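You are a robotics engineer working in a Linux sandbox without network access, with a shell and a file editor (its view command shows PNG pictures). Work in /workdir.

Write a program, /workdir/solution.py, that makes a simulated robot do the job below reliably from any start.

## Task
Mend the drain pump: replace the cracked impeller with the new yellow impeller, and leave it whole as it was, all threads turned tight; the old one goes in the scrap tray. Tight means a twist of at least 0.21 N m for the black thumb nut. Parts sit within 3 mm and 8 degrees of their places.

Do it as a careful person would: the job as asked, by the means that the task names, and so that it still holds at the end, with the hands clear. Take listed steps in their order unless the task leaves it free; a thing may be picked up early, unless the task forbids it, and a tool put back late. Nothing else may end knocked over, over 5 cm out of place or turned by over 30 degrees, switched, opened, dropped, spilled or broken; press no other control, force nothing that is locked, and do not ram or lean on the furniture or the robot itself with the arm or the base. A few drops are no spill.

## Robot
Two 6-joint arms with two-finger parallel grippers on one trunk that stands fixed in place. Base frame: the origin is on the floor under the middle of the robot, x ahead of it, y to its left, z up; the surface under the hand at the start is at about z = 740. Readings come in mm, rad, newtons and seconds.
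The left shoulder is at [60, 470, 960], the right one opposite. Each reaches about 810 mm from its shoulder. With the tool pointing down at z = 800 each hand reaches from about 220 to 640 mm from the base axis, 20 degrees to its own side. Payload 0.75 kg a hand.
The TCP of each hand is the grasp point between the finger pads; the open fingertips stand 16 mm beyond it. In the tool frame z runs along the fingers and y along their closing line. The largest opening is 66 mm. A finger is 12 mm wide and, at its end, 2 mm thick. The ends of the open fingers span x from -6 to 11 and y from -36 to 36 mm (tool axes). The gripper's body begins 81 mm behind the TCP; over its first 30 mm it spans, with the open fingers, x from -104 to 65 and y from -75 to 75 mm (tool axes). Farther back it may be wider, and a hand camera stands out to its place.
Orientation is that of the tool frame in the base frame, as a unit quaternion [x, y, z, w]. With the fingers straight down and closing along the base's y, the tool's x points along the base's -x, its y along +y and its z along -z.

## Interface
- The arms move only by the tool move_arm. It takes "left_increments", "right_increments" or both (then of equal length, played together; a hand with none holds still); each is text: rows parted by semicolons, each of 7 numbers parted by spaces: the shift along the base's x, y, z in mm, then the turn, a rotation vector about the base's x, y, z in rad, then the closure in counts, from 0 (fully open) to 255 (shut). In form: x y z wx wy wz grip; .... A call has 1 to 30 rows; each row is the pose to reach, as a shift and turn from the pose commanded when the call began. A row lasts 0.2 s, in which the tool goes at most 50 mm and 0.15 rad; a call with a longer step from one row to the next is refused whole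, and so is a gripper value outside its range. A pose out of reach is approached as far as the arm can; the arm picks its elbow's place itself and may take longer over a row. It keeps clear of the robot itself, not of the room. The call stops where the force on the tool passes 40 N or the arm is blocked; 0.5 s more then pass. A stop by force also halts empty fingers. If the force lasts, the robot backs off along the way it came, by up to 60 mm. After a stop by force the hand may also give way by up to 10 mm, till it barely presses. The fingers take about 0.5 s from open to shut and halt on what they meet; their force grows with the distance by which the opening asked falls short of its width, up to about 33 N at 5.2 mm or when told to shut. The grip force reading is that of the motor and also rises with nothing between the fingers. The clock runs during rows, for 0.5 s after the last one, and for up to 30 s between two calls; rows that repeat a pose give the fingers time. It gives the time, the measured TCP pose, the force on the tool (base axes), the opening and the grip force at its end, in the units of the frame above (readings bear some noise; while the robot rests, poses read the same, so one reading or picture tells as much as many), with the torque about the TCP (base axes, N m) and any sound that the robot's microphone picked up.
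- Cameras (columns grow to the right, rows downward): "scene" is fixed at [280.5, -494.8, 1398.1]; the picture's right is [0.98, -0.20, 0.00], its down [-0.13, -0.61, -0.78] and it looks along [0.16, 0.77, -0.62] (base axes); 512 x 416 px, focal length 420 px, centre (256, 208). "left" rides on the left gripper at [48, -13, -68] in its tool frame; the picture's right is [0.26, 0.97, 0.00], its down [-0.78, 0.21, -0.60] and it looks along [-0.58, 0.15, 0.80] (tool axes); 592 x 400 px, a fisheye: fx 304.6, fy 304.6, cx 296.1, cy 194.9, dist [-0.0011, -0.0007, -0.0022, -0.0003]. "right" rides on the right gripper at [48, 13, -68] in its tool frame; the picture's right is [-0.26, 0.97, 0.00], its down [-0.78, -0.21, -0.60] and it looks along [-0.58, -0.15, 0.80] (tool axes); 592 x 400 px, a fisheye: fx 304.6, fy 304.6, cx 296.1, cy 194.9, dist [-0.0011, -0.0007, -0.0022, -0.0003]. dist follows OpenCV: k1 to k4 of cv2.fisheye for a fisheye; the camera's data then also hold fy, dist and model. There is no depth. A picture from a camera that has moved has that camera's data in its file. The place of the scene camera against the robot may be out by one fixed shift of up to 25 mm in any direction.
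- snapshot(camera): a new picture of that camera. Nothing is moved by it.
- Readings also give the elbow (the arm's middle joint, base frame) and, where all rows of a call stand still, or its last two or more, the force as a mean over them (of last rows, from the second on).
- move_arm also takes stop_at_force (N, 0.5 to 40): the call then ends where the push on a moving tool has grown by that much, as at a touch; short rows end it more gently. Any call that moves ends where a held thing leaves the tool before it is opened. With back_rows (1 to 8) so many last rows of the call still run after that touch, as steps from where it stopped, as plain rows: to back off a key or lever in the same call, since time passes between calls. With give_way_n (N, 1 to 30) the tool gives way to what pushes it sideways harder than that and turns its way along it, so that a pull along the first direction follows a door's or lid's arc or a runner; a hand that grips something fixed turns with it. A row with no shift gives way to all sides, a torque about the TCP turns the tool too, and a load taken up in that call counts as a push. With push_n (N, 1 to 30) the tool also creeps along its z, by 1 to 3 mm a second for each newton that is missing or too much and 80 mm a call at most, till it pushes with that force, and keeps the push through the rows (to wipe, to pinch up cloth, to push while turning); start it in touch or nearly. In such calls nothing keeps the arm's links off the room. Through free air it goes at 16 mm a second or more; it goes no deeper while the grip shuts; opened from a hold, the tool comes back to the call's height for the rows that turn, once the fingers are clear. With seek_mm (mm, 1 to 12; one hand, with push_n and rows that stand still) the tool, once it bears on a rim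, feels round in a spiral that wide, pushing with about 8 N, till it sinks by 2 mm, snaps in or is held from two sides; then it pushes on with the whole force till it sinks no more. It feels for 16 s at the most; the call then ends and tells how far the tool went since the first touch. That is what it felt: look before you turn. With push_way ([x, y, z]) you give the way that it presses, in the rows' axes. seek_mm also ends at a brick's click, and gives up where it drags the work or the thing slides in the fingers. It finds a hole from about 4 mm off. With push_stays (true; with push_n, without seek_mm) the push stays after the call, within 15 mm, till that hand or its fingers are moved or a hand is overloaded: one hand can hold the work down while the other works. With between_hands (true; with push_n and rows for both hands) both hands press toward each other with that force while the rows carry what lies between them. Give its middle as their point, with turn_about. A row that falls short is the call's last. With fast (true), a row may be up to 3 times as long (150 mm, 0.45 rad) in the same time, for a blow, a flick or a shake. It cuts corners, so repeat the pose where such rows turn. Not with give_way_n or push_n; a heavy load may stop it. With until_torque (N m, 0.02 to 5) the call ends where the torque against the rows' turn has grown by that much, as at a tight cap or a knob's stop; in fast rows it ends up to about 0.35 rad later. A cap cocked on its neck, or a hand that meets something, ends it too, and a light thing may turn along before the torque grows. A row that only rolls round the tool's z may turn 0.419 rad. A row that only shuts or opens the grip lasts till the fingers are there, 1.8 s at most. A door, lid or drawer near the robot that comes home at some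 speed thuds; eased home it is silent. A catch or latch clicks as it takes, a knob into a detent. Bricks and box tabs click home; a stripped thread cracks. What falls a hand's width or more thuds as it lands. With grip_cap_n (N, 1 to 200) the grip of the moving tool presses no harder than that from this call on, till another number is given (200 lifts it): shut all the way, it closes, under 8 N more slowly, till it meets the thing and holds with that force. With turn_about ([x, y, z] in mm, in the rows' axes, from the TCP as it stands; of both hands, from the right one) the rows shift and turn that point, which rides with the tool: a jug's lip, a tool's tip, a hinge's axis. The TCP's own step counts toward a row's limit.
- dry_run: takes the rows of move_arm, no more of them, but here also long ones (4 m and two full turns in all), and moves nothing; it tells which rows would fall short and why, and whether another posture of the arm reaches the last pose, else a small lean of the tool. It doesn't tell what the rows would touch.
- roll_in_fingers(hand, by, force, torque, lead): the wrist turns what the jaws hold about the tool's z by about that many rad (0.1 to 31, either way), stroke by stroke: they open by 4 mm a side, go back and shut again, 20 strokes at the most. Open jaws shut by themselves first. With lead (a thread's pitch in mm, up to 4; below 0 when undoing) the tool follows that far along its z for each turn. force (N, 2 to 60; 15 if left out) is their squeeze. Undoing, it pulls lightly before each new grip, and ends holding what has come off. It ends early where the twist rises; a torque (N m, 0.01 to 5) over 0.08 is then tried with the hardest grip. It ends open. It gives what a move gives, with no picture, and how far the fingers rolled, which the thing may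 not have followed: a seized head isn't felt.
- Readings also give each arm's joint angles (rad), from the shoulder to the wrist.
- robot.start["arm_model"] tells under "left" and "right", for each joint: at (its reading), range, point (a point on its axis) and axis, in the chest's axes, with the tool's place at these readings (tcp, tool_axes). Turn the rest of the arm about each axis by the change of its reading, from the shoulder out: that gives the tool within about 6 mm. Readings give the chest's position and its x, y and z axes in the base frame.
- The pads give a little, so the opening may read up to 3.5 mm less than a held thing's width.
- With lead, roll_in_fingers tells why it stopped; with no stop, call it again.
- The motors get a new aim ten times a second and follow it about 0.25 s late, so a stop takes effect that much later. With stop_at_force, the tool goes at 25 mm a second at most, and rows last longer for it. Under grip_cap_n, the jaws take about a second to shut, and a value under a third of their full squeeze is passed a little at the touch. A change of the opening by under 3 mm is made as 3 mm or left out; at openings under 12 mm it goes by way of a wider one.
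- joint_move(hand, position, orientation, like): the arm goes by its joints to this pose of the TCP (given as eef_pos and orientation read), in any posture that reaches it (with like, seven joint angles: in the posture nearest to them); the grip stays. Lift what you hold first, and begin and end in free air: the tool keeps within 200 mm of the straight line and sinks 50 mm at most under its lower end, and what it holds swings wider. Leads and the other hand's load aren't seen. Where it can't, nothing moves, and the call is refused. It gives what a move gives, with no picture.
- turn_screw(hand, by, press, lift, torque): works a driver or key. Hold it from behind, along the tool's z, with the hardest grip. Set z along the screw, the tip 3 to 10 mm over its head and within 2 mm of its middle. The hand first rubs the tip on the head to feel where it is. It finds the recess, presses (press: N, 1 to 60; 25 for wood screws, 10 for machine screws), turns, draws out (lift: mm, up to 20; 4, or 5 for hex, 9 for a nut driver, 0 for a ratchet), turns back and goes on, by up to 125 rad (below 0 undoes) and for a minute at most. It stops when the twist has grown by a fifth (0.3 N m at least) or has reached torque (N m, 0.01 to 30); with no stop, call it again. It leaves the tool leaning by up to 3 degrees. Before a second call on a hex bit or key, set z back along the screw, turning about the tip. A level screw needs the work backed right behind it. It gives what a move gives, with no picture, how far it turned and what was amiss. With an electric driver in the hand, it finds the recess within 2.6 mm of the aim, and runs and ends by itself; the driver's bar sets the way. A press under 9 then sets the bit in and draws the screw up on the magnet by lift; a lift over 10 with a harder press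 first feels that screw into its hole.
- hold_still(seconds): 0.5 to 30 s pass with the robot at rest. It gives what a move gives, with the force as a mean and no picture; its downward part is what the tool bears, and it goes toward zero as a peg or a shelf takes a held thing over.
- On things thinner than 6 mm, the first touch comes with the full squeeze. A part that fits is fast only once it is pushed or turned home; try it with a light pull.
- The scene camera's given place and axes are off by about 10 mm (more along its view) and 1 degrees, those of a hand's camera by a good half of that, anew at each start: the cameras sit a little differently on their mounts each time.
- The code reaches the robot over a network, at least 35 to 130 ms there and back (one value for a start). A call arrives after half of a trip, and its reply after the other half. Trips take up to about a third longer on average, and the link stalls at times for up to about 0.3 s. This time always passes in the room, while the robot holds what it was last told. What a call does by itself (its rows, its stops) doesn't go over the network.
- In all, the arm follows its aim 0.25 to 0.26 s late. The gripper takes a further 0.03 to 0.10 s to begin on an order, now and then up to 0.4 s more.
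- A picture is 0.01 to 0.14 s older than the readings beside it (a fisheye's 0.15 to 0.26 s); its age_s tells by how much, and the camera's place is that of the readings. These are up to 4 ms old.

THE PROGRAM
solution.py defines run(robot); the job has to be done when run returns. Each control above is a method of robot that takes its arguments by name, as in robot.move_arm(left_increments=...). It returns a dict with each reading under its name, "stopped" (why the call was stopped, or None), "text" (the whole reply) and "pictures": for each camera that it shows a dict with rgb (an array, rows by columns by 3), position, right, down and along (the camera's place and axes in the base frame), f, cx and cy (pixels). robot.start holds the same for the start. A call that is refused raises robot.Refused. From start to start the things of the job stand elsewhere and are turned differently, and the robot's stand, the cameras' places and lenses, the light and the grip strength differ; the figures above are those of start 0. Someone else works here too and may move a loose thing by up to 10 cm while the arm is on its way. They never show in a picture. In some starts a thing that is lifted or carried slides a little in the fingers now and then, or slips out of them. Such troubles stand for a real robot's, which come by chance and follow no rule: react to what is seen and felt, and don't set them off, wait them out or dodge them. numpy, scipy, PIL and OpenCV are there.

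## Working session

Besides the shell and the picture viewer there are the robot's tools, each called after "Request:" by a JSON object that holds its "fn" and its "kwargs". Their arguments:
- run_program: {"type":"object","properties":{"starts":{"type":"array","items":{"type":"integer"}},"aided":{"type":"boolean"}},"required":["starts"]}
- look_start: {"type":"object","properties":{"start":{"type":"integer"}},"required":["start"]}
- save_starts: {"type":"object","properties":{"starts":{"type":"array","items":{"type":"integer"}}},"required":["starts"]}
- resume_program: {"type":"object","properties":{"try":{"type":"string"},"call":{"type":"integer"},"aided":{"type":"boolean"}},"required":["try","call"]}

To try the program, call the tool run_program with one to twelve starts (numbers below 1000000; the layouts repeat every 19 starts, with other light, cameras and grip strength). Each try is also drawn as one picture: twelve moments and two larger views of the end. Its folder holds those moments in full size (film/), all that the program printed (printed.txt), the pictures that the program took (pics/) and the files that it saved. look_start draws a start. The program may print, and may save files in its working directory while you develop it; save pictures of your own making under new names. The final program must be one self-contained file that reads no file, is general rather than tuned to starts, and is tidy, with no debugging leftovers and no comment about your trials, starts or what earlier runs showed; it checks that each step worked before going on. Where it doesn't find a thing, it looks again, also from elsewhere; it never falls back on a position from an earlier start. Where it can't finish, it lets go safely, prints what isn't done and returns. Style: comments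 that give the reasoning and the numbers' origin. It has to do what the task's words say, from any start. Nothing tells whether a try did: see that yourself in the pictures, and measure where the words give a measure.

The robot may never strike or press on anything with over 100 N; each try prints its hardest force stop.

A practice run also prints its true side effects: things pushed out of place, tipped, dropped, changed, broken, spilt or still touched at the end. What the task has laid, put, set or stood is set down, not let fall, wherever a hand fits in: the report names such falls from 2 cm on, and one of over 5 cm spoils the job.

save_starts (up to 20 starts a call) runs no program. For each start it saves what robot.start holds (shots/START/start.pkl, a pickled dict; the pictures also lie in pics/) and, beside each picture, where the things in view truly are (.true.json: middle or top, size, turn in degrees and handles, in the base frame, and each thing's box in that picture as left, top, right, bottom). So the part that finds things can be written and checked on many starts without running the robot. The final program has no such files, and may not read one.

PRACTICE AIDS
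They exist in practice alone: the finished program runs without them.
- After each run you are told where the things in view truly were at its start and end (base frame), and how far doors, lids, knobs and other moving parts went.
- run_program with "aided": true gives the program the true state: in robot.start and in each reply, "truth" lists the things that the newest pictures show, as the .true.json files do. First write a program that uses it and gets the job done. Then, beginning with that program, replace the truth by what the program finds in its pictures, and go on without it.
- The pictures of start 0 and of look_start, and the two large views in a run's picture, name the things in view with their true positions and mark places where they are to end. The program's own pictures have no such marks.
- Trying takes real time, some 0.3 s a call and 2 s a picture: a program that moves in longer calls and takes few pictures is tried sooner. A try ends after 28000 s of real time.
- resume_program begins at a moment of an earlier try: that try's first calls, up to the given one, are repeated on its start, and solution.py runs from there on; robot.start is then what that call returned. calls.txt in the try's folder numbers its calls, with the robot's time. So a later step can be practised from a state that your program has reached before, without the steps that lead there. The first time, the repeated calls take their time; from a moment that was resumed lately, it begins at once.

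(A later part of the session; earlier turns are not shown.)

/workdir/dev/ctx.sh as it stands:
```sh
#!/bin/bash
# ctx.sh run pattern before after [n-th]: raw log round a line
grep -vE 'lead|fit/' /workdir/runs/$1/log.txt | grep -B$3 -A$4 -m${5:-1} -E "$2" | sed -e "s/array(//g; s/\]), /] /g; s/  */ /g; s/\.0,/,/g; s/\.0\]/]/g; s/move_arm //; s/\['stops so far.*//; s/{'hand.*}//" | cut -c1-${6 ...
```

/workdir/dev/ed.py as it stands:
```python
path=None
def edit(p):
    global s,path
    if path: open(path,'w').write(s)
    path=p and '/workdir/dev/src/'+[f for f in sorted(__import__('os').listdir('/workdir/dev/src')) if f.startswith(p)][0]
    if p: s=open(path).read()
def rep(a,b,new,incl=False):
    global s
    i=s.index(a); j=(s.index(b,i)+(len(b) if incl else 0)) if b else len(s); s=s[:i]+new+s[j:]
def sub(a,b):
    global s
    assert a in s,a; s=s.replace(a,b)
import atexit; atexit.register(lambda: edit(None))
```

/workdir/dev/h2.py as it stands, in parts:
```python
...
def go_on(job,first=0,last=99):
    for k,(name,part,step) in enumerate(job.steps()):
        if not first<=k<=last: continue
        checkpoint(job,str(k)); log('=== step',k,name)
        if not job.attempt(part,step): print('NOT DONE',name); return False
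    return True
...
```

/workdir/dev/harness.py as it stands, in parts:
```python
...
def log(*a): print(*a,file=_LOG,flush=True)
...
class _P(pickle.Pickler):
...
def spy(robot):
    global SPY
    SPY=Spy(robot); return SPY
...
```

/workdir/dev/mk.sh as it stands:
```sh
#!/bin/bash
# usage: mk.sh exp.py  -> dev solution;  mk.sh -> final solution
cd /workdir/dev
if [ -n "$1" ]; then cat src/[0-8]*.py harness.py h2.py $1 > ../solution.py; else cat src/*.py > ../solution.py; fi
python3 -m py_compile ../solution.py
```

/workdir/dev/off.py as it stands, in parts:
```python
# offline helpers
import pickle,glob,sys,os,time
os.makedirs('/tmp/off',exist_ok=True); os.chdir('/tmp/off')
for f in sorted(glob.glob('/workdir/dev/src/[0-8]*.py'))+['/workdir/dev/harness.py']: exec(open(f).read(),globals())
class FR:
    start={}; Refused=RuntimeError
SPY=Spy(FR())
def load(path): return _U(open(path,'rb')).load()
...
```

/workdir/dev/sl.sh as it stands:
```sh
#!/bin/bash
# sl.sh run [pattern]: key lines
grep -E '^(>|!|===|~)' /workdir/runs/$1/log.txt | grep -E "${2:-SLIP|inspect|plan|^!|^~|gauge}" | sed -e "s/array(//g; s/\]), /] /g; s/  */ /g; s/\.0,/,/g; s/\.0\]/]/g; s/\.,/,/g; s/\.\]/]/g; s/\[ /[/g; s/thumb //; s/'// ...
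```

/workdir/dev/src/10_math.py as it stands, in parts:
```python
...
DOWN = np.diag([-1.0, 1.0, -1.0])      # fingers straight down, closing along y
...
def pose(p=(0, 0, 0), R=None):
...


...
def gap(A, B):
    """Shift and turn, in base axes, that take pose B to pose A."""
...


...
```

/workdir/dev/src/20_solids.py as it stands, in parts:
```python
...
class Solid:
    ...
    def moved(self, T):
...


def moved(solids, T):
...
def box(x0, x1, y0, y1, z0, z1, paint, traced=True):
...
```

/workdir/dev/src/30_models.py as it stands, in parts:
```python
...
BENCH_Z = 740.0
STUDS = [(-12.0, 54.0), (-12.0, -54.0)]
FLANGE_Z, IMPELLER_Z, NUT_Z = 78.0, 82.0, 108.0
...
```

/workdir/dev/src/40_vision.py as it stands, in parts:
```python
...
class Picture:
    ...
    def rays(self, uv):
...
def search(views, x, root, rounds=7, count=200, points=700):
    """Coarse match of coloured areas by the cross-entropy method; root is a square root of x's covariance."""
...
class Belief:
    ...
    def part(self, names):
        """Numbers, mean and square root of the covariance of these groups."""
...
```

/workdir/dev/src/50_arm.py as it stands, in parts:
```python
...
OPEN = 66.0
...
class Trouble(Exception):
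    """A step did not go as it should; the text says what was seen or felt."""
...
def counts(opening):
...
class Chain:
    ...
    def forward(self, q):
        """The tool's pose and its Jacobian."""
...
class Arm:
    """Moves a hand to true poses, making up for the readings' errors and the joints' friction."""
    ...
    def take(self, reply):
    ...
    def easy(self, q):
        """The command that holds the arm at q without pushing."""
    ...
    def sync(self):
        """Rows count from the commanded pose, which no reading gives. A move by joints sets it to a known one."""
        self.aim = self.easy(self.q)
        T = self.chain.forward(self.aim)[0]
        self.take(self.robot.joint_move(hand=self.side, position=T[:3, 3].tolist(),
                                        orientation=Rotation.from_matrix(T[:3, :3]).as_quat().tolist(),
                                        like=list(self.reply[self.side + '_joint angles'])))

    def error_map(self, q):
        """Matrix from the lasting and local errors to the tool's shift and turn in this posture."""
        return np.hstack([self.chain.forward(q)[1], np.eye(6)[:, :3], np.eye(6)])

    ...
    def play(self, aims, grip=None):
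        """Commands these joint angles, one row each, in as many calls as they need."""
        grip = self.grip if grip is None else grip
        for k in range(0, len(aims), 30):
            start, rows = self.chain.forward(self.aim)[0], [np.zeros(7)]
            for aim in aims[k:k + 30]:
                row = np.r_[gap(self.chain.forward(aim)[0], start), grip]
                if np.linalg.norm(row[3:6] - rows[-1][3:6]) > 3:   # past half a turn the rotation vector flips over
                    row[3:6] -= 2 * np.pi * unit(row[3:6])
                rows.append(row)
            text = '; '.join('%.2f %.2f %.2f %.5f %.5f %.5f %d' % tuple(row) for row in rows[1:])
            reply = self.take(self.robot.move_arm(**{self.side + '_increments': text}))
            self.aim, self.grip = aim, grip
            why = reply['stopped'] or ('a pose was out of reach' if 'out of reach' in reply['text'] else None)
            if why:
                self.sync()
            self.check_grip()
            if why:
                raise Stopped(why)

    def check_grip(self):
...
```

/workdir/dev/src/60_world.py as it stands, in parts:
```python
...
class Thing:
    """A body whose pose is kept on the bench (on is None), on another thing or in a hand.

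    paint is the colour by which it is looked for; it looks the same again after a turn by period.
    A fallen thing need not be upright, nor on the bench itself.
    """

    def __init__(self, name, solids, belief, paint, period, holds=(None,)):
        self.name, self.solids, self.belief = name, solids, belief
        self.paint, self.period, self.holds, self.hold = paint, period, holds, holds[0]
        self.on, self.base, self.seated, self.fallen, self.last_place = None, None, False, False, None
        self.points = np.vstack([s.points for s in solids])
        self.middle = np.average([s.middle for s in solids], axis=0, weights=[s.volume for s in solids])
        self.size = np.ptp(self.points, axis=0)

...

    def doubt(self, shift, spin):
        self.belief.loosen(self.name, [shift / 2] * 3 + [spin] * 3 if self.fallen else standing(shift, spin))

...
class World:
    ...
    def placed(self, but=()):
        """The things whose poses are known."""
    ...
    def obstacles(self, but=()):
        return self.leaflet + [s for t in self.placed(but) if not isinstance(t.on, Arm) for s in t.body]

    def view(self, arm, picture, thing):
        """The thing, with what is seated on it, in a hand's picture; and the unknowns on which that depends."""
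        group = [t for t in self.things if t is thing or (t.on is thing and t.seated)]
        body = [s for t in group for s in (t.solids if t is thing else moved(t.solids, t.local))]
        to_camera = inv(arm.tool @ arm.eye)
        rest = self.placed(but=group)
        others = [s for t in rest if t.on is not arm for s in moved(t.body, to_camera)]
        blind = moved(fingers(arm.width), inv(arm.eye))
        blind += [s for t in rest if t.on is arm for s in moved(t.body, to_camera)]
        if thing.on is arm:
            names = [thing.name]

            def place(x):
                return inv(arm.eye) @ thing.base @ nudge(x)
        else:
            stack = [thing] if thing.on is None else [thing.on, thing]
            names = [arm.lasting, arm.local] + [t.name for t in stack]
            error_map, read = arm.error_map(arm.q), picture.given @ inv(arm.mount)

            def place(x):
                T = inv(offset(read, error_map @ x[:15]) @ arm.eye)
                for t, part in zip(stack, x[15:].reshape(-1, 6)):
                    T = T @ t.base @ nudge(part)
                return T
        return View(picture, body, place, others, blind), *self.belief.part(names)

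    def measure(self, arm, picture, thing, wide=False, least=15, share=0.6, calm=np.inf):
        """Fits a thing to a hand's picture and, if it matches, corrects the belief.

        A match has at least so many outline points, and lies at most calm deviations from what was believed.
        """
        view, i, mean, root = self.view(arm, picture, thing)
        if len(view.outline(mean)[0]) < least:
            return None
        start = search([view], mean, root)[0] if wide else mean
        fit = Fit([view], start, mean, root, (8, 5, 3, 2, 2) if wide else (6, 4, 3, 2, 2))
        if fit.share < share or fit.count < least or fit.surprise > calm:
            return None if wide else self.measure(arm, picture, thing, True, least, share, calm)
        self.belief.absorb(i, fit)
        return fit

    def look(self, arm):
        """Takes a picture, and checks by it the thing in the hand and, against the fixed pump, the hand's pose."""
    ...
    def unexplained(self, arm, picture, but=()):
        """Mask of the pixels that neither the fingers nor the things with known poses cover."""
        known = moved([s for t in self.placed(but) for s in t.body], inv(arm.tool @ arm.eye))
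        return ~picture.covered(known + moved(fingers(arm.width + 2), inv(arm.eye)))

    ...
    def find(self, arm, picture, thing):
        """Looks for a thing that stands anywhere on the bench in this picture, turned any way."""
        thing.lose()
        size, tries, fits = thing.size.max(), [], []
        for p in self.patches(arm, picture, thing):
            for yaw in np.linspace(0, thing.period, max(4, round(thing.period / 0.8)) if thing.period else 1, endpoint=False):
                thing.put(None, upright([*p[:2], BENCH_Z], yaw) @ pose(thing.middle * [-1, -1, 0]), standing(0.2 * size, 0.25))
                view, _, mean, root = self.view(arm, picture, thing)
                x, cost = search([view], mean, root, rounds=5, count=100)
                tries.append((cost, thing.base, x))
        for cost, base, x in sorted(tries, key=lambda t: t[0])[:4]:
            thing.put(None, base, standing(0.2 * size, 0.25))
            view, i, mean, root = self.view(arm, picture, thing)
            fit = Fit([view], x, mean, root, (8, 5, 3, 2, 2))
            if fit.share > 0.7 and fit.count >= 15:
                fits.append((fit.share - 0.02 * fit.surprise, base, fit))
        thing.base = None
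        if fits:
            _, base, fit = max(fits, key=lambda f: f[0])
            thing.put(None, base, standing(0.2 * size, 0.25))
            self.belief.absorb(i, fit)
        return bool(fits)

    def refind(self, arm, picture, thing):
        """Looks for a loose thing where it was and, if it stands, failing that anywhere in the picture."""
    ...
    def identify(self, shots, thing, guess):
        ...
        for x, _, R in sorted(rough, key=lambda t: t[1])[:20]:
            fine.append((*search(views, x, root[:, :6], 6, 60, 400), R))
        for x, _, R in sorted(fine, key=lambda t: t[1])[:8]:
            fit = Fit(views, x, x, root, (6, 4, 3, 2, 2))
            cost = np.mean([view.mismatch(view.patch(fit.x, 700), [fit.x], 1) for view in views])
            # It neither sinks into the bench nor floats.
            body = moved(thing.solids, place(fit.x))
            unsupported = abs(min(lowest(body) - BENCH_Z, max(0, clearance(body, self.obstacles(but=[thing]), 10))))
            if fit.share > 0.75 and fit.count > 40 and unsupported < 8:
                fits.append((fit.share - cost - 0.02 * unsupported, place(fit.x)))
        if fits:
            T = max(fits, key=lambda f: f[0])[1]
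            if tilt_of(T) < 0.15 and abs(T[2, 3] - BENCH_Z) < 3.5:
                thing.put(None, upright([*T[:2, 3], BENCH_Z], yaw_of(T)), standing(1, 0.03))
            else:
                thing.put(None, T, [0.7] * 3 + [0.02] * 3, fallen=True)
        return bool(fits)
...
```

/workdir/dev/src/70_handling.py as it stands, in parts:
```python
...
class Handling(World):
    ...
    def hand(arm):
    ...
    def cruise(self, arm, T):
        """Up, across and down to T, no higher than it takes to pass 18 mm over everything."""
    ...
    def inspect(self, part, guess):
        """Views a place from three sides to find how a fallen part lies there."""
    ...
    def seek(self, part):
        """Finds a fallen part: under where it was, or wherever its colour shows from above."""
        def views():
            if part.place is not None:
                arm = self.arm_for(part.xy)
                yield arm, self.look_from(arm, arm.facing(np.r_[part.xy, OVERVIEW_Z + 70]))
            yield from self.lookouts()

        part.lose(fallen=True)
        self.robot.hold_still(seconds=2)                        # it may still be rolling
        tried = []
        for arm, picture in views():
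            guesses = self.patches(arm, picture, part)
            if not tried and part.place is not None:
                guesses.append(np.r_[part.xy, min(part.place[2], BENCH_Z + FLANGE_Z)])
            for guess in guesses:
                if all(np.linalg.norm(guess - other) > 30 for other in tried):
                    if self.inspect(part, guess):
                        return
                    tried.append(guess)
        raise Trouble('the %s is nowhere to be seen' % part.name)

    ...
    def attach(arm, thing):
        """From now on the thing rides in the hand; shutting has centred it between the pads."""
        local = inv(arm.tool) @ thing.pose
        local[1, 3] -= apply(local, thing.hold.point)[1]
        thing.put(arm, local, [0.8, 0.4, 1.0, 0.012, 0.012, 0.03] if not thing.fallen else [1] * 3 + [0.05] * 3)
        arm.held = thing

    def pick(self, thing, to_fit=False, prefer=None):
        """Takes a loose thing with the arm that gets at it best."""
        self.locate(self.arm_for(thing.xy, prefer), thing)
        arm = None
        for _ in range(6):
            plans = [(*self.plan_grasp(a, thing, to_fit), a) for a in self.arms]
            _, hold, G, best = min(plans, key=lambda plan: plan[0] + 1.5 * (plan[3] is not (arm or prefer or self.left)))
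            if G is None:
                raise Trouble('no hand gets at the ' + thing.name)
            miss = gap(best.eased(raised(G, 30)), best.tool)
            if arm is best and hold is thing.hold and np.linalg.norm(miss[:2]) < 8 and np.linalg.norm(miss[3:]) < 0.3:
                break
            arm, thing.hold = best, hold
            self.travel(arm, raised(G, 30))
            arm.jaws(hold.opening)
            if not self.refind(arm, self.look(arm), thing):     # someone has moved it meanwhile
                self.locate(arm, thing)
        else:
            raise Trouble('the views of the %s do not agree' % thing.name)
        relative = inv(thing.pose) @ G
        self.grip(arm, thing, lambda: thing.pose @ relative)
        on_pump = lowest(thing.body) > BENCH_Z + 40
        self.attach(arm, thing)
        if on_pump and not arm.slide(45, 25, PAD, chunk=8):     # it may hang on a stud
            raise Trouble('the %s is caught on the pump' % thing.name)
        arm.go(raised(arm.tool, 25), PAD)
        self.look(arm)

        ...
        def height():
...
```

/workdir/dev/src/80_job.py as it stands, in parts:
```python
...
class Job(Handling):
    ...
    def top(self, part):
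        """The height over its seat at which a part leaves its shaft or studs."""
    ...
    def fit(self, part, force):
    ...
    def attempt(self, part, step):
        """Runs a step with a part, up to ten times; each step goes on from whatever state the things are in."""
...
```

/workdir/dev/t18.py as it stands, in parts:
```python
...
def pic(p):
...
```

View /tmp/m.png

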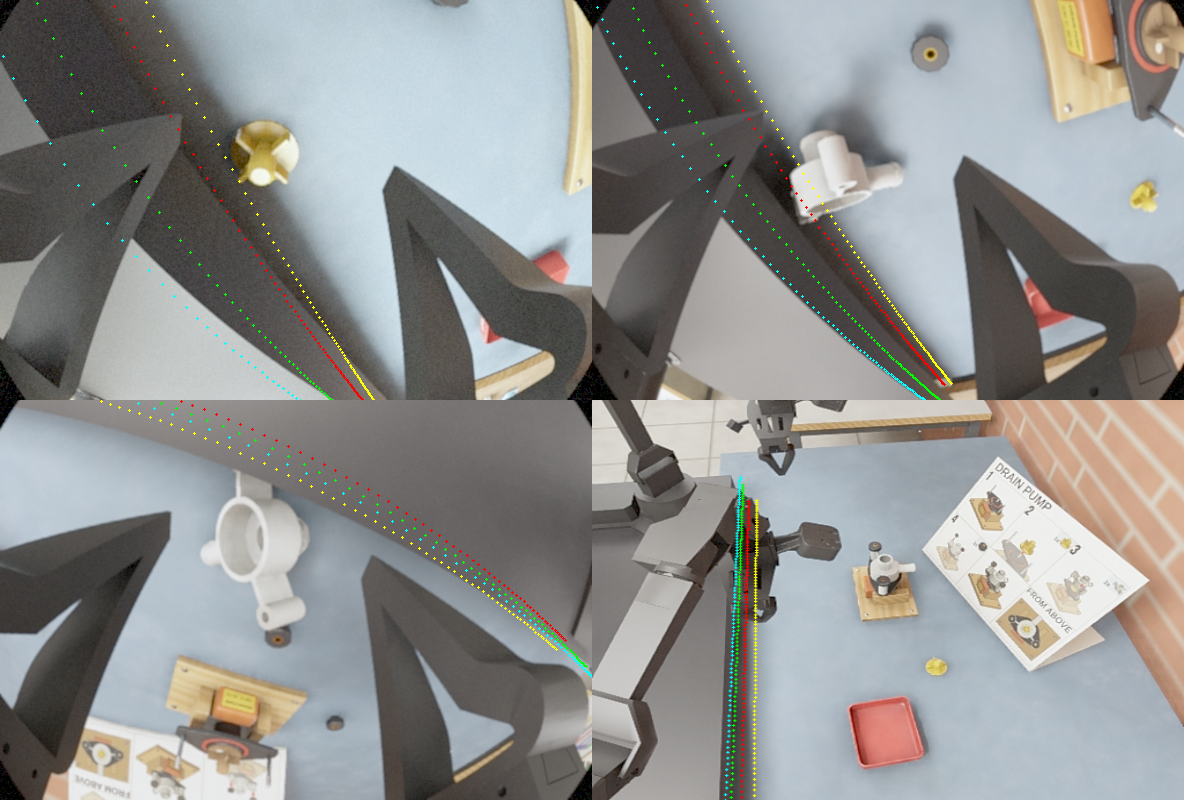

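```bash
cd /workdir/dev && cat >> t18.py <<'EOF'
rows=[]
for p,px in (('/workdir/runs/036_start5/pics/360_left',[(135,241),(320,398)]),('/workdir/runs/036_start7/pics/245_left',[(128,218),(322,398)]),('/workdir/runs/036_start7/pics/252_left',[(240,72),(400,150),(565,268)])):
    P=pic(p); c=P.given[:3,3]; r=P.rays(np.array(px,float))@P.given[:3,:3].T
    print(c.round(),[ (round(c[0]+(z-c[2])*d[0]/d[2])) for d in r for z in (740,780,800,820)])
EOF
python3 t18.py; python3 - <<'EOF'
import pickle
s=pickle.load(open('/workdir/shots/0/start.pkl','rb')); print(s['arm_model']['left']['point'])
EOF
```

```text
[259. 280. 908.] [60, 107, 131, 155, 88, 128, 149, 169]
[319. 263. 968.] [43, 91, 116, 140, 32, 82, 107, 132]
[140. 121. 973.] [194, 185, 180, 176, 191, 182, 178, 173, 196, 186, 181, 177]
[[60.0, 470.0, -48.1], [60.0, 470.0, 0.0], [60.0, 470.0, 0.0], [34.3, 483.1, 304.5], [212.0, 392.3, 291.0], [300.9, 346.9, 284.3], [298.9, 347.9, 179.6]]
```

```bash
cd /workdir/dev && cat > e17.py <<'EOF'
import re
def run(robot):
    job=Job(robot); arm=job.left; arm.sync()
    job.cruise(arm,pose([330,100,980],DOWN))
    def ok(p,R=DOWN):
        A=arm.chain.forward(arm.aim)[0]
        rows=[np.r_[gap(pose(q,R),A),0] for q in ([330,p[1],1000],[p[0],p[1],1000],p)]
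        t=robot.dry_run(left_increments='; '.join('%.2f %.2f %.2f %.5f %.5f %.5f %d'%tuple(r) for r in rows))['text']
        m=re.search(r'short by ([\d.]+) mm',t)
        return t if 'body' in t or 'short' in t else None
    print(ok([100,100,760]))
    for y in (100,-20):
      for x in (120,160,180,190,200,210,220,230,240,250,260):
        lo,hi=740,1000
        while hi-lo>3:
            z=(lo+hi)/2
            if ok([x,y,z]): lo=z
            else: hi=z
        print((x,round(hi)),end=' ')
      print()
EOF
./mk.sh e17.py
```

```text
(no output)
```

Request:
{"fn": "run_program", "kwargs": {"starts": [0]}}

```text
start 0: the program crashed; ended at 4 s after 3 calls; force stops 0; side effects: none; picture: runs/037_start0/film.png
truly, at the start (base frame, mm): yellow impeller middle [388.0, 189.0, 754.0], turned 108.0 degrees; pump housing middle [556.0, 250.0, 846.0], turned -90.0 degrees; black thumb nut middle [528.0, 304.0, 856.0], turned -90.0 degrees; black thumb nut middle [528.0, 196.0, 856.0], turned -90.0 degrees; drain scrap top [448.0, -67.0, 744.0], turned -57.0 degrees; scrap tray middle [448.0, -67.0, 755.0], turned -57.0 degrees
truly, at the end (base frame, mm): yellow impeller middle [388.0, 189.0, 754.0], turned 108.0 degrees; pump housing middle [556.0, 250.0, 846.0], turned -90.0 degrees; black thumb nut middle [528.0, 304.0, 856.0], turned -90.0 degrees; black thumb nut middle [528.0, 196.0, 856.0], turned -90.0 degrees; drain scrap top [448.0, -67.0, 744.0], turned -57.0 degrees; scrap tray middle [448.0, -67.0, 755.0], turned -57.0 degrees; pump leaflet middle [726.0, 97.0, 873.0], turned -88.0 degrees
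Traceback (most recent call last):
  File "solution.py", line 2006, in run
    job.cruise(arm,pose([330,100,980],DOWN))
    ~~~~~~~~~~^^^^^^^^^^^^^^^^^^^^^^^^^^^^^^
  File "solution.py", line 1233, in cruise
    arm.follow(up + up[-1:] + across + across[-1:] + arm.line(arm.eased(T), 25, across[-1], near=True))
    ~~~~~~~~~~^^^^^^^^^^^^^^^^^^^^^^^^^^^^^^^^^^^^^^^^^^^^^^^^^^^^^^^^^^^^^^^^^^^^^^^^^^^^^^^^^^^^^^^^^
  File "solution.py", line 774, in follow
    self.sweep(aims)
    ~~~~~~~~~~^^^^^^
  File "solution.py", line 763, in sweep
    self.play(rows[1:] + rows[-1:] * rest, grip)
    ~~~~~~~~~^^^^^^^^^^^^^^^^^^^^^^^^^^^^^^^^^^^
  File "solution.py", line 1966, in _p
    try: _pl(self,aims,grip)
         ~~~^^^^^^^^^^^^^^^^
  File "solution.py", line 745, in play
    self.sync()
    ~~~~~~~~~^^
  File "solution.py", line 678, in sync
    self.take(self.robot.joint_move(hand=self.side, position=T[:3, 3].tolist(),
              ~~~~~~~~~~~~~~~~~~~~~^^^^^^^^^^^^^^^^^^^^^^^^^^^^^^^^^^^^^^^^^^^^
Refused: it found no way there; nothing moved
```

```bash
cd /workdir/dev && sed -i 's/arm=job.left; arm.sync()/arm=job.left; job.wake()/' e17.py && ./mk.sh e17.py; grep -E 'body|reach' ../runs/037_start0/log.txt | cut -c1-420
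```

```text
(no output)
```

Request:
{"fn": "run_program", "kwargs": {"starts": [0], "aided": true}}

```text
start 0: the program crashed; ended at 6 s after 3 calls; force stops 0; side effects: none; picture: runs/038_start0/film.png
truly, at the start (base frame, mm): yellow impeller middle [388.0, 189.0, 754.0], turned 108.0 degrees; pump housing middle [556.0, 250.0, 846.0], turned -90.0 degrees; black thumb nut middle [528.0, 304.0, 856.0], turned -90.0 degrees; black thumb nut middle [528.0, 196.0, 856.0], turned -90.0 degrees; drain scrap top [448.0, -67.0, 744.0], turned -57.0 degrees; scrap tray middle [448.0, -67.0, 755.0], turned -57.0 degrees
truly, at the end (base frame, mm): yellow impeller middle [388.0, 189.0, 754.0], turned 108.0 degrees; pump housing middle [556.0, 250.0, 846.0], turned -90.0 degrees; black thumb nut middle [528.0, 304.0, 856.0], turned -90.0 degrees; black thumb nut middle [528.0, 196.0, 856.0], turned -90.0 degrees; drain scrap top [448.0, -67.0, 744.0], turned -57.0 degrees; scrap tray middle [448.0, -67.0, 755.0], turned -57.0 degrees
Traceback (most recent call last):
  File "solution.py", line 2005, in run
    job=Job(robot); arm=job.left; job.wake()
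                                  ~~~~~~~~^^
  File "solution.py", line 1267, in wake
    if arm.calibrate():
       ~~~~~~~~~~~~~^^
  File "solution.py", line 1933, in g
    n0=SPY.n
       ^^^
NameError: name 'SPY' is not defined. Did you mean: 'Spy'?
```

```bash
cd /workdir/dev && sed -i 's/job=Job(robot); arm/robot=spy(robot); job=Job(robot); arm/' e17.py && ./mk.sh e17.py
```

```text
(no output)
```

Request:
{"fn": "run_program", "kwargs": {"starts": [0], "aided": true}}

```text
start 0: the program ran to its end; ended at 56 s after 200 calls; force stops 0; side effects: none; picture: runs/039_start0/film.png
truly, at the start (base frame, mm): yellow impeller middle [388.0, 189.0, 754.0], turned 108.0 degrees; pump housing middle [556.0, 250.0, 846.0], turned -90.0 degrees; black thumb nut middle [528.0, 304.0, 856.0], turned -90.0 degrees; black thumb nut middle [528.0, 196.0, 856.0], turned -90.0 degrees; drain scrap top [448.0, -67.0, 744.0], turned -57.0 degrees; scrap tray middle [448.0, -67.0, 755.0], turned -57.0 degrees
truly, at the end (base frame, mm): yellow impeller middle [388.0, 189.0, 754.0], turned 108.0 degrees; pump housing middle [556.0, 250.0, 846.0], turned -90.0 degrees; black thumb nut middle [528.0, 304.0, 856.0], turned -90.0 degrees; black thumb nut middle [528.0, 196.0, 856.0], turned -90.0 degrees; drain scrap top [448.0, -67.0, 744.0], turned -57.0 degrees; scrap tray middle [448.0, -67.0, 755.0], turned -57.0 degrees; pump leaflet middle [726.0, 97.0, 873.0], turned -88.0 degrees
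left hand would fall short: row 3 (row 3: the arm would meet the robot's body; short by 94.0 mm and 0.0 rad; no clear posture reaches the last pose from here)
(120, 854) (160, 854) (180, 854) (190, 829) (200, 793) (210, 764) (220, 764) (230, 764) (240, 754) (250, 742) (260, 742) 
(120, 1000) (160, 1000) (180, 1000) (190, 1000) (200, 1000) (210, 1000) (220, 1000) (230, 1000) (240, 1000) (250, 1000) (260, 1000)
```

```bash
cd /workdir/dev && python3 - <<'EOF'
exec(open('ed.py').read())
edit('30')
sub('''STUDS = [''','''STAND = [box(-100, 177, -600, 600, BENCH_Z, 832, 'finger')]        # the robot's own, where dry_run says it is met
STUDS = [''')
edit('50')
sub('''        self.aim = self.easy(self.q)
        T = self.chain.forward(self.aim)[0]
        self.take(self.robot.joint_move(hand=self.side, position=T[:3, 3].tolist(),
                                        orientation=Rotation.from_matrix(T[:3, :3]).as_quat().tolist(),
                                        like=list(self.reply[self.side + '_joint angles'])))
''','''        self.aim = self.easy(self.q)
        T = self.chain.forward(self.aim)[0]
        try:
            self.take(self.robot.joint_move(hand=self.side, position=T[:3, 3].tolist(),
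                                            orientation=Rotation.from_matrix(T[:3, :3]).as_quat().tolist(),
                                            like=list(self.reply[self.side + '_joint angles'])))
        except self.robot.Refused:
            self.aim = self.q                                   # as a stop leaves it
''')
edit('60')
sub('''    A fallen thing need not be upright, nor on the bench itself.
''','''    A fallen thing need not be upright, nor on the bench itself. Each time it can't be made out, as in
    deep shadow, its lenience grows: so much less of its outline has to match, till it is in a hand.
''')
sub('''        self.points = np.vstack''','''        self.lenience = 0.0
        self.points = np.vstack''')
sub('''    def doubt(self''','''    def missed(self):
        self.lenience = min(0.3, self.lenience + 0.1)

    def doubt(self''')
sub("return self.leaflet + [s for t in self.placed(but)","return STAND + self.leaflet + [s for t in self.placed(but)")
sub("others = [s for t in rest if t.on is not arm for s in moved(t.body, to_camera)]","others = moved(STAND + [s for t in rest if t.on is not arm for s in t.body], to_camera)")
sub("if fit.share < share or fit.count","if fit.share < share - thing.lenience or fit.count")
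sub("known = moved([s for t in self.placed(but) for s in t.body]","known = moved(STAND + [s for t in self.placed(but) for s in t.body]")
sub("if fit.share > 0.7 and fit.count >= 15","if fit.share > 0.7 - thing.lenience / 2 and fit.count >= 15")
sub("if fit.share > 0.75 and fit.count > 40","if fit.share > 0.75 - thing.lenience / 2 and fit.count > 40")
edit('70')
sub('''        raise Trouble('the %s is nowhere to be seen' % part.name)''','''        part.missed()
        raise Trouble('the %s is nowhere to be seen' % part.name)''')
sub('''        arm.held = thing
''','''        arm.held, thing.lenience = thing, 0.0
''')
sub('''            if not self.refind(arm, self.look(arm), thing):     # someone has moved it meanwhile
''','''            if not self.refind(arm, self.look(arm), thing):     # someone may have moved it meanwhile
                thing.missed()
''')
EOF
cat >> h2.py <<'EOF'
_idf=World.identify
def _i(self,shots,thing,guess):
    os.makedirs('ids',exist_ok=True); saved=[a.reply for a in self.arms]
    for a in self.arms: a.reply=None
    with open('ids/%04d.pkl'%SPY.n,'wb') as fh: _P(fh).dump((self,[(s.picture.data,*s[1:]) for s in shots],thing,guess,SPY.truth))
    for a,r in zip(self.arms,saved): a.reply=r
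    return _idf(self,shots,thing,guess)
World.identify=_i
EOF
./mk.sh slips.py; cat > rep.sh <<'EOF'
#!/bin/bash
# rep.sh RUN [lines]: slips and troubles of each start of a run
for d in /workdir/runs/$1_start*; do echo "== ${d##*_} $(tail -1 $d/printed.txt)"; /workdir/dev/sl.sh ${d##*/} 'SLIP|inspect.*True|^!|^~' 400 | grep -v 'slipped out' | sed -E 's/,\((cracked|yellow) i[^)]*\)\]\)$/]/; s/ -> True//' | cut -c1-135 | head -${2:-8}; done
EOF
chmod +x rep.sh
```

```text
(no output)
```

Request:
{"fn": "run_program", "kwargs": {"starts": [3,5,7,8,9,11], "aided": true}}

```text
start 3: the program ran to its end; ended at 1119 s after 719 calls; force stops 0; side effects: none; picture: runs/040_start3/film.png
truly, at the start (base frame, mm): yellow impeller middle [355.0, 121.0, 754.0], turned 161.0 degrees; pump housing middle [506.0, 150.0, 846.0], turned -90.0 degrees; black thumb nut middle [478.0, 204.0, 856.0], turned -90.0 degrees; black thumb nut middle [478.0, 96.0, 856.0], turned -90.0 degrees; cracked impeller middle [490.0, 150.0, 836.0], turned -90.0 degrees; drain scrap top [402.0, -120.0, 744.0], turned 48.0 degrees; scrap tray middle [402.0, -120.0, 755.0], turned 48.0 degrees
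truly, at the end (base frame, mm): yellow impeller middle [490.0, 150.0, 836.0], turned -1.0 degrees; pump housing middle [506.0, 150.0, 846.0], turned -90.0 degrees; black thumb nut middle [478.0, 204.0, 856.0], turned -62.0 degrees; black thumb nut middle [478.0, 96.0, 856.0], turned 167.0 degrees; cracked impeller middle [404.0, -120.0, 758.0], turned -135.0 degrees; drain scrap top [402.0, -120.0, 744.0], turned 48.0 degrees; scrap tray middle [402.0, -120.0, 755.0], turned 48.0 degrees
Trouble: the first thumb nut slipped out of the fingers
Trouble: the first thumb nut slipped out of the fingers
Trouble: a pose was out of reach
done 719

start 5: the program ran to its end; ended at 837 s after 566 calls; force stops 0; side effects: none; picture: runs/040_start5/film.png
truly, at the start (base frame, mm): yellow impeller middle [311.0, 147.0, 754.0], turned -126.0 degrees; pump housing middle [506.0, 150.0, 846.0], turned -90.0 degrees; black thumb nut middle [478.0, 204.0, 856.0], turned -90.0 degrees; black thumb nut middle [478.0, 96.0, 856.0], turned -90.0 degrees; drain scrap top [395.0, -93.0, 744.0], turned -87.0 degrees; scrap tray middle [395.0, -93.0, 755.0], turned -87.0 degrees
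truly, at the end (base frame, mm): pump housing middle [506.0, 150.0, 846.0], turned -90.0 degrees; black thumb nut middle [478.0, 204.0, 856.0], turned 175.0 degrees; black thumb nut middle [478.0, 96.0, 856.0], turned 146.0 degrees; cracked impeller middle [394.0, -93.0, 758.0], turned -86.0 degrees; drain scrap top [395.0, -93.0, 744.0], turned -87.0 degrees; scrap tray middle [395.0, -93.0, 755.0], turned -87.0 degrees
Trouble: the cracked impeller slipped out of the fingers
Trouble: the yellow impeller slipped out of the fingers
done 566

start 7: the program ran to its end; ended at 892 s after 570 calls; force stops 0; side effects: none; picture: runs/040_start7/film.png
truly, at the start (base frame, mm): yellow impeller middle [557.0, -29.0, 754.0], turned 6.0 degrees; pump housing middle [506.0, 200.0, 846.0], turned -90.0 degrees; black thumb nut middle [478.0, 254.0, 856.0], turned -90.0 degrees; black thumb nut middle [478.0, 146.0, 856.0], turned -90.0 degrees; drain scrap top [433.0, -166.0, 744.0], turned -87.0 degrees; scrap tray middle [433.0, -166.0, 755.0], turned -87.0 degrees
truly, at the end (base frame, mm): pump housing middle [506.0, 200.0, 846.0], turned -90.0 degrees; black thumb nut middle [478.0, 254.0, 856.0], turned -169.0 degrees; black thumb nut middle [478.0, 146.0, 856.0], turned 158.0 degrees; cracked impeller middle [437.0, -165.0, 758.0], turned -141.0 degrees; drain scrap top [433.0, -166.0, 744.0], turned -87.0 degrees; scrap tray middle [433.0, -166.0, 755.0], turned -87.0 degrees
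Trouble: the first thumb nut slipped out of the fingers
Trouble: the pump housing slipped out of the fingers
done 570

start 8: the program ran to its end; ended at 983 s after 647 calls; force stops 0; side effects: none; picture: runs/040_start8/film.png
truly, at the start (base frame, mm): yellow impeller middle [292.0, 54.0, 754.0], turned 42.0 degrees; pump housing middle [506.0, 150.0, 846.0], turned -90.0 degrees; black thumb nut middle [478.0, 204.0, 856.0], turned -90.0 degrees; black thumb nut middle [478.0, 96.0, 856.0], turned -90.0 degrees; drain scrap top [494.0, -108.0, 744.0], turned -87.0 degrees; scrap tray middle [494.0, -108.0, 755.0], turned -87.0 degrees; pump leaflet middle [699.0, 53.0, 873.0], turned -84.0 degrees
truly, at the end (base frame, mm): pump housing middle [507.0, 150.0, 846.0], turned -90.0 degrees; black thumb nut middle [478.0, 204.0, 856.0], turned -168.0 degrees; black thumb nut middle [478.0, 96.0, 856.0], turned 150.0 degrees; cracked impeller middle [493.0, -110.0, 758.0], turned -140.0 degrees; drain scrap top [494.0, -108.0, 744.0], turned -87.0 degrees; scrap tray middle [494.0, -108.0, 755.0], turned -87.0 degrees
Trouble: the pump housing slipped out of the fingers
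Trouble: the pump housing slipped out of the fingers
done 647

start 9: the program ran to its end; ended at 842 s after 553 calls; force stops 0; side effects: none; picture: runs/040_start9/film.png
truly, at the start (base frame, mm): yellow impeller middle [521.0, -39.0, 754.0], turned -153.0 degrees; pump housing middle [506.0, 150.0, 846.0], turned -90.0 degrees; black thumb nut middle [478.0, 204.0, 856.0], turned -90.0 degrees; black thumb nut middle [478.0, 96.0, 856.0], turned -90.0 degrees; drain scrap top [464.0, -204.0, 744.0], turned -64.0 degrees; scrap tray middle [464.0, -204.0, 755.0], turned -64.0 degrees
truly, at the end (base frame, mm): pump housing middle [507.0, 150.0, 846.0], turned -90.0 degrees; black thumb nut middle [478.0, 204.0, 856.0], turned -172.0 degrees; black thumb nut middle [478.0, 96.0, 856.0], turned -176.0 degrees; cracked impeller middle [466.0, -205.0, 758.0], turned -147.0 degrees; drain scrap top [464.0, -204.0, 744.0], turned -64.0 degrees; scrap tray middle [464.0, -204.0, 755.0], turned -64.0 degrees
Trouble: the pump housing slipped out of the fingers
Trouble: the cracked impeller slipped out of the fingers
done 553

start 11: the program ran to its end; ended at 969 s after 634 calls; force stops 0; side effects: none; picture: runs/040_start11/film.png
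truly, at the start (base frame, mm): yellow impeller middle [406.0, 234.0, 754.0], turned -129.0 degrees; pump housing middle [556.0, 250.0, 846.0], turned -90.0 degrees; black thumb nut middle [528.0, 304.0, 856.0], turned -90.0 degrees; black thumb nut middle [528.0, 196.0, 856.0], turned -90.0 degrees; cracked impeller middle [540.0, 250.0, 836.0], turned -90.0 degrees; drain scrap top [445.0, 22.0, 744.0], turned -29.0 degrees; scrap tray middle [445.0, 22.0, 755.0], turned -29.0 degrees
truly, at the end (base frame, mm): yellow impeller middle [540.0, 250.0, 836.0], turned -90.0 degrees; pump housing middle [556.0, 250.0, 846.0], turned -90.0 degrees; black thumb nut middle [528.0, 304.0, 856.0], turned -169.0 degrees; black thumb nut middle [528.0, 196.0, 856.0], turned -172.0 degrees; cracked impeller middle [452.0, 21.0, 758.0], turned -118.0 degrees; drain scrap top [445.0, 22.0, 744.0], turned -29.0 degrees
Trouble: the yellow impeller slipped out of the fingers
Trouble: the pump housing slipped out of the fingers
done 634
```

```bash
cd /workdir/dev && ./rep.sh 040; ./ctx.sh 040_start3 '^! .*out of reach' 5 0 1 300
```

```text
== start11 done 634
> SLIP yellow impeller [467. 232. 873]
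> #259 (9) inspect yellow impeller ([227,278,750] ([225,275,756] 124),[(yellow im,[239,278,753],55,123)]
> #301 (9) inspect yellow impeller ([285,276,750] ([284,275,750] 0),[(yellow im,[297,283,754],-106,0)]
> SLIP pump housing [493. 295. 908]
> #393 (9) inspect pump housing ([301,349,759] ([293,344,759] 0),[(pump hous,[316,352,768],-89,0)])
== start3 done 719
> SLIP first nut [476. 241. 899]
> #395 (9) inspect first nut ([499,243,746] ([462,296,747] 180),[(black thu,[464,291,750],-114,173),(black thu,[340,236,748],25,0)])
> SLIP first nut [464. 327. 862]
> #447 (9) inspect first nut ([407,263,746] ([394,255,746] 179),[(black thu,[463,323,862],-46,93),(black thu,[340,236,748],25,0)])
! #477 753s in travel left : a pose was out of reach
> #502 (9) inspect first nut ([399,335,746] ([395,330,754] 89),[(black thu,[395,325,754],97,90),(black thu,[340,236,748],25,0)])
== start5 done 566
> SLIP cracked impeller [279. 30. 878]
> #203 (9) inspect cracked impeller ([279,31,750] ([279,30,750] 0),[(yellow im,[311,147,754],-126,0)]
> SLIP yellow impeller [377. 152. 875]
> #269 (9) inspect yellow impeller ([375,156,750] ([371,154,750] 0),[(yellow im,[367,153,754],-148,0)]
== start7 done 570
> SLIP first nut [477. 358. 894]
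> #106 (9) inspect first nut ([477,363,746] ([474,362,750] 0),[(black thu,[473,358,748],41,0),(black thu,[478,146,856],-90,0)])
> SLIP pump housing [432. 253. 904]
> #192 (9) inspect pump housing ([394,392,759] ([396,393,759] 0),[(pump hous,[380,389,768],96,0)])
== start8 done 647
> SLIP pump housing [322. 383. 906]
~ #314 moved pump housing [238. 378. 781] -86.0 -> [238. 373. 781] -86.0 118 since 313
> #346 (9) inspect pump housing ([241,379,759] ([242,376,773] 118),[(pump hous,[238,373,781],-86,118)])
> SLIP pump housing [477. 477. 820]
> #397 (9) inspect pump housing ([516,433,759] ([516,431,759] 0),[(pump hous,[535,419,768],-142,0)])
== start9 done 553
> SLIP pump housing [392. 263. 903]
> #172 (9) inspect pump housing ([401,248,759] ([398,244,759] 0),[(pump hous,[415,249,768],-81,0)])
> SLIP cracked impeller [337. -2. 895]
> #205 (9) inspect cracked impeller ([323,0,750] ([322,-1,750] 0),[(yellow im,[521,-39,754],-153,0)]
 #474 747.9 l p[408.5, 325.5, 802.5] w46.5 g0.0 F[7.5, -1.7, -4.4] T[-0.04, -0.16, -0.04] 
> #474 (7) lower left 740.0 -> 
> #474 (12) put_down left -> 
 #476 752.2 l p[406.9, 327.8, 971.3] w46.5 g0.1 F[0.5, 0.5, -4.1] T[-0.01, -0.13, -0.01] ['left hand out of reach, approached as far as the arm can: row 5 (row 5: joint 5 at its end (1 is at the shoulder); short by 4.0 mm and 0.0 rad)']
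 #477 753.0 joint_move l  p[406.5, 328.2, 972.6] w46.5 g0.0 F[2.4, -0.3, -0.5] T[-0.01, 0.08, -0.03] 
! #477 753s in travel left : a pose was out of reach
```

```bash
cd /workdir/dev && python3 - <<'EOF'
exec(open('ed.py').read())
edit('50')
sub('''        grip = self.grip if grip is None else grip
        for k in range(0, len(aims), 30):''','''        grip, aims = self.grip if grip is None else grip, np.array(aims)
        aims[:, 4] = np.minimum(aims[:, 4], self.chain.range[4, 1] - 0.04)     # lifting a leaning hand bends the wrist far
        for k in range(0, len(aims), 30):''')
EOF
cat > slips2.py <<'EOF'
# practice only: lets go of what is carried over the pump
_slip=dict(n=0,rng=None,on=False)
_pl2=Arm.play
def _p2(self,aims,grip=None):
    rng=_slip['rng']; thing=self.held
    if _slip['on'] and thing and grip is None and _slip['n']<2 and np.linalg.norm(thing.xy-JOB.pump.pose[:2,3])<100 and JOB.height(thing)>JOB.top(thing)-2 and rng.random()<0.3:
        k=rng.integers(min(len(aims),7))
        if k: _pl2(self,aims[:k])
        _slip['n']+=1; _slip['on']=False
        log('> SLIP',thing.name,(thing.place-JOB.pump.pose[:3,3]).round())
        self.held=None
        try:
            _pl2(self,aims[k:k+3],counts(min(OPEN,self.width+4))); _pl2(self,[self.aim],255); k+=3
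        finally: self.held=thing
        self.check_grip()
        if k<len(aims): _pl2(self,aims[k:])
        return
    _pl2(self,aims,grip)
Arm.play=_p2
def run(robot):
    global JOB
    robot=spy(robot); JOB=job=Job(robot); _slip['rng']=rng=np.random.default_rng(int(abs(robot.start['left_eef_pos'][0]*10+robot.start['left_force'][0]*1000)))
    ok=True; which=rng.choice(np.arange(2,10),3,replace=False)
    for k in range(10):
        _slip['on']=k in which; _slip['n']=0
        ok=ok and go_on(job,k,k)
    if not ok: job.attempt(None,job.release)
    job.attempt(None,job.withdraw); print('done' if ok else 'FAILED',SPY.n)
EOF
./mk.sh slips2.py
```

```text
(no output)
```

Request:
{"fn": "run_program", "kwargs": {"starts": [12,14,15,16,17,18], "aided": true}}

```text
start 12: the program ran to its end; ended at 1012 s after 716 calls; force stops 0; side effects: none; picture: runs/041_start12/film.png
truly, at the start (base frame, mm): yellow impeller middle [595.0, 147.0, 754.0], turned -94.0 degrees; pump housing middle [506.0, 150.0, 846.0], turned -90.0 degrees; black thumb nut middle [478.0, 204.0, 856.0], turned -90.0 degrees; black thumb nut middle [478.0, 96.0, 856.0], turned -90.0 degrees; drain scrap top [405.0, -119.0, 744.0], turned 36.0 degrees; scrap tray middle [405.0, -119.0, 755.0], turned 36.0 degrees
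truly, at the end (base frame, mm): pump housing middle [507.0, 150.0, 846.0], turned -90.0 degrees; black thumb nut middle [478.0, 204.0, 856.0], turned 12.0 degrees; black thumb nut middle [478.0, 96.0, 856.0], turned 159.0 degrees; cracked impeller middle [405.0, -120.0, 758.0], turned -120.0 degrees; drain scrap top [405.0, -119.0, 744.0], turned 36.0 degrees; scrap tray middle [405.0, -119.0, 755.0], turned 36.0 degrees
Trouble: the first thumb nut slipped out of the fingers
Trouble: the pump housing slipped out of the fingers
Trouble: the second thumb nut slipped out of the fingers
done 716

start 14: the program ran to its end; ended at 840 s after 581 calls; force stops 0; side effects: none; picture: runs/041_start14/film.png
truly, at the start (base frame, mm): yellow impeller middle [379.0, 22.0, 754.0], turned 25.0 degrees; pump housing middle [506.0, 150.0, 846.0], turned -90.0 degrees; black thumb nut middle [478.0, 204.0, 856.0], turned -90.0 degrees; black thumb nut middle [478.0, 96.0, 856.0], turned -90.0 degrees; drain scrap top [548.0, -97.0, 744.0], turned -37.0 degrees; scrap tray middle [548.0, -97.0, 755.0], turned -37.0 degrees
truly, at the end (base frame, mm): pump housing middle [507.0, 150.0, 846.0], turned -90.0 degrees; black thumb nut middle [478.0, 204.0, 856.0], turned -159.0 degrees; black thumb nut middle [478.0, 96.0, 856.0], turned 124.0 degrees; cracked impeller middle [554.0, -92.0, 758.0], turned -142.0 degrees; drain scrap top [549.0, -96.0, 744.0], turned -37.0 degrees; scrap tray middle [549.0, -96.0, 755.0], turned -37.0 degrees
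Trouble: the first thumb nut slipped out of the fingers
Trouble: the second thumb nut slipped out of the fingers
done 581

start 15: the program ran to its end; ended at 2160 s after 1256 calls; force stops 0; side effects: none; picture: runs/041_start15/film.png
truly, at the start (base frame, mm): yellow impeller middle [513.0, 7.0, 754.0], turned 0.0 degrees; pump housing middle [506.0, 150.0, 846.0], turned -90.0 degrees; black thumb nut middle [478.0, 204.0, 856.0], turned -90.0 degrees; black thumb nut middle [478.0, 96.0, 856.0], turned -90.0 degrees; drain scrap top [510.0, -177.0, 744.0], turned -93.0 degrees; scrap tray middle [510.0, -177.0, 755.0], turned -93.0 degrees
truly, at the end (base frame, mm): pump housing middle [506.0, 150.0, 846.0], turned -90.0 degrees; black thumb nut middle [478.0, 204.0, 856.0], turned 177.0 degrees; black thumb nut middle [478.0, 96.0, 856.0], turned 49.0 degrees; cracked impeller middle [510.0, -176.0, 758.0], turned 151.0 degrees; drain scrap top [510.0, -177.0, 744.0], turned -93.0 degrees; scrap tray middle [510.0, -177.0, 755.0], turned -93.0 degrees
Trouble: the second thumb nut slipped out of the fingers
Trouble: the second thumb nut is not between the fingers
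Trouble: the cracked impeller slipped out of the fingers
Trouble: the cracked impeller is nowhere to be seen
Trouble: the cracked impeller is nowhere to be seen
Trouble: the cracked impeller is nowhere to be seen
Trouble: the cracked impeller is nowhere to be seen
Trouble: the cracked impeller is nowhere to be seen
Trouble: the cracked impeller is nowhere to be seen
Trouble: the pump housing slipped out of the fingers
done 1256

start 16: the program ran to its end; ended at 944 s after 642 calls; force stops 0; side effects: none; picture: runs/041_start16/film.png
truly, at the start (base frame, mm): yellow impeller middle [391.0, 81.0, 754.0], turned 105.0 degrees; pump housing middle [506.0, 200.0, 846.0], turned -90.0 degrees; black thumb nut middle [478.0, 254.0, 856.0], turned -90.0 degrees; black thumb nut middle [478.0, 146.0, 856.0], turned -90.0 degrees; drain scrap top [505.0, -127.0, 744.0], turned -56.0 degrees; scrap tray middle [505.0, -127.0, 755.0], turned -56.0 degrees
truly, at the end (base frame, mm): pump housing middle [507.0, 200.0, 846.0], turned -90.0 degrees; black thumb nut middle [478.0, 254.0, 856.0], turned -155.0 degrees; black thumb nut middle [478.0, 146.0, 856.0], turned 154.0 degrees; cracked impeller middle [502.0, -122.0, 758.0], turned -157.0 degrees; drain scrap top [505.0, -127.0, 744.0], turned -56.0 degrees; scrap tray middle [505.0, -127.0, 755.0], turned -56.0 degrees
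Trouble: the second thumb nut slipped out of the fingers
Trouble: the second thumb nut slipped out of the fingers
done 642

start 17: the program ran to its end; ended at 1082 s after 652 calls; force stops 0; side effects: none; picture: runs/041_start17/film.png
truly, at the start (base frame, mm): yellow impeller middle [545.0, 416.0, 754.0], turned -45.0 degrees; pump housing middle [556.0, 250.0, 846.0], turned -90.0 degrees; black thumb nut middle [528.0, 304.0, 856.0], turned -90.0 degrees; black thumb nut middle [528.0, 196.0, 856.0], turned -90.0 degrees; drain scrap top [416.0, -51.0, 744.0], turned -79.0 degrees; scrap tray middle [416.0, -51.0, 755.0], turned -79.0 degrees
truly, at the end (base frame, mm): pump housing middle [557.0, 250.0, 846.0], turned -90.0 degrees; black thumb nut middle [528.0, 304.0, 856.0], turned -173.0 degrees; black thumb nut middle [528.0, 196.0, 856.0], turned -66.0 degrees; cracked impeller middle [417.0, -50.0, 758.0], turned -146.0 degrees; drain scrap top [416.0, -51.0, 744.0], turned -79.0 degrees; scrap tray middle [416.0, -51.0, 755.0], turned -79.0 degrees
Trouble: the pump housing slipped out of the fingers
Trouble: the second thumb nut slipped out of the fingers
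done 652

start 18: the program ran to its end; ended at 1374 s after 795 calls; force stops 0; side effects: drain worn was dropped, not set down; picture: runs/041_start18/film.png
truly, at the start (base frame, mm): yellow impeller middle [396.0, 127.0, 754.0], turned 163.0 degrees; pump housing middle [556.0, 150.0, 846.0], turned -90.0 degrees; black thumb nut middle [528.0, 204.0, 856.0], turned -90.0 degrees; black thumb nut middle [528.0, 96.0, 856.0], turned -90.0 degrees; drain scrap top [526.0, -148.0, 744.0], turned -130.0 degrees; scrap tray middle [526.0, -148.0, 755.0], turned -130.0 degrees
truly, at the end (base frame, mm): yellow impeller middle [396.0, 127.0, 754.0], turned 163.0 degrees; pump housing middle [409.0, 419.0, 768.0], turned -66.0 degrees; black thumb nut middle [532.0, 322.0, 748.0], turned 39.0 degrees; black thumb nut middle [386.0, 249.0, 748.0], turned -9.0 degrees; cracked impeller middle [625.0, 107.0, 754.0], turned -161.0 degrees; drain scrap top [526.0, -148.0, 744.0], turned -130.0 degrees; scrap tray middle [526.0, -148.0, 755.0], turned -130.0 degrees
Trouble: the cracked impeller slipped out of the fingers
Trouble: the cracked impeller is nowhere to be seen
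Trouble: the cracked impeller is nowhere to be seen
Trouble: the cracked impeller is nowhere to be seen
Trouble: the cracked impeller is nowhere to be seen
Trouble: the cracked impeller is nowhere to be seen
Trouble: the cracked impeller is nowhere to be seen
Trouble: the cracked impeller is nowhere to be seen
Trouble: the cracked impeller is nowhere to be seen
Trouble: the cracked impeller is nowhere to be seen
NOT DONE scrap the cracked impeller
FAILED 795
```

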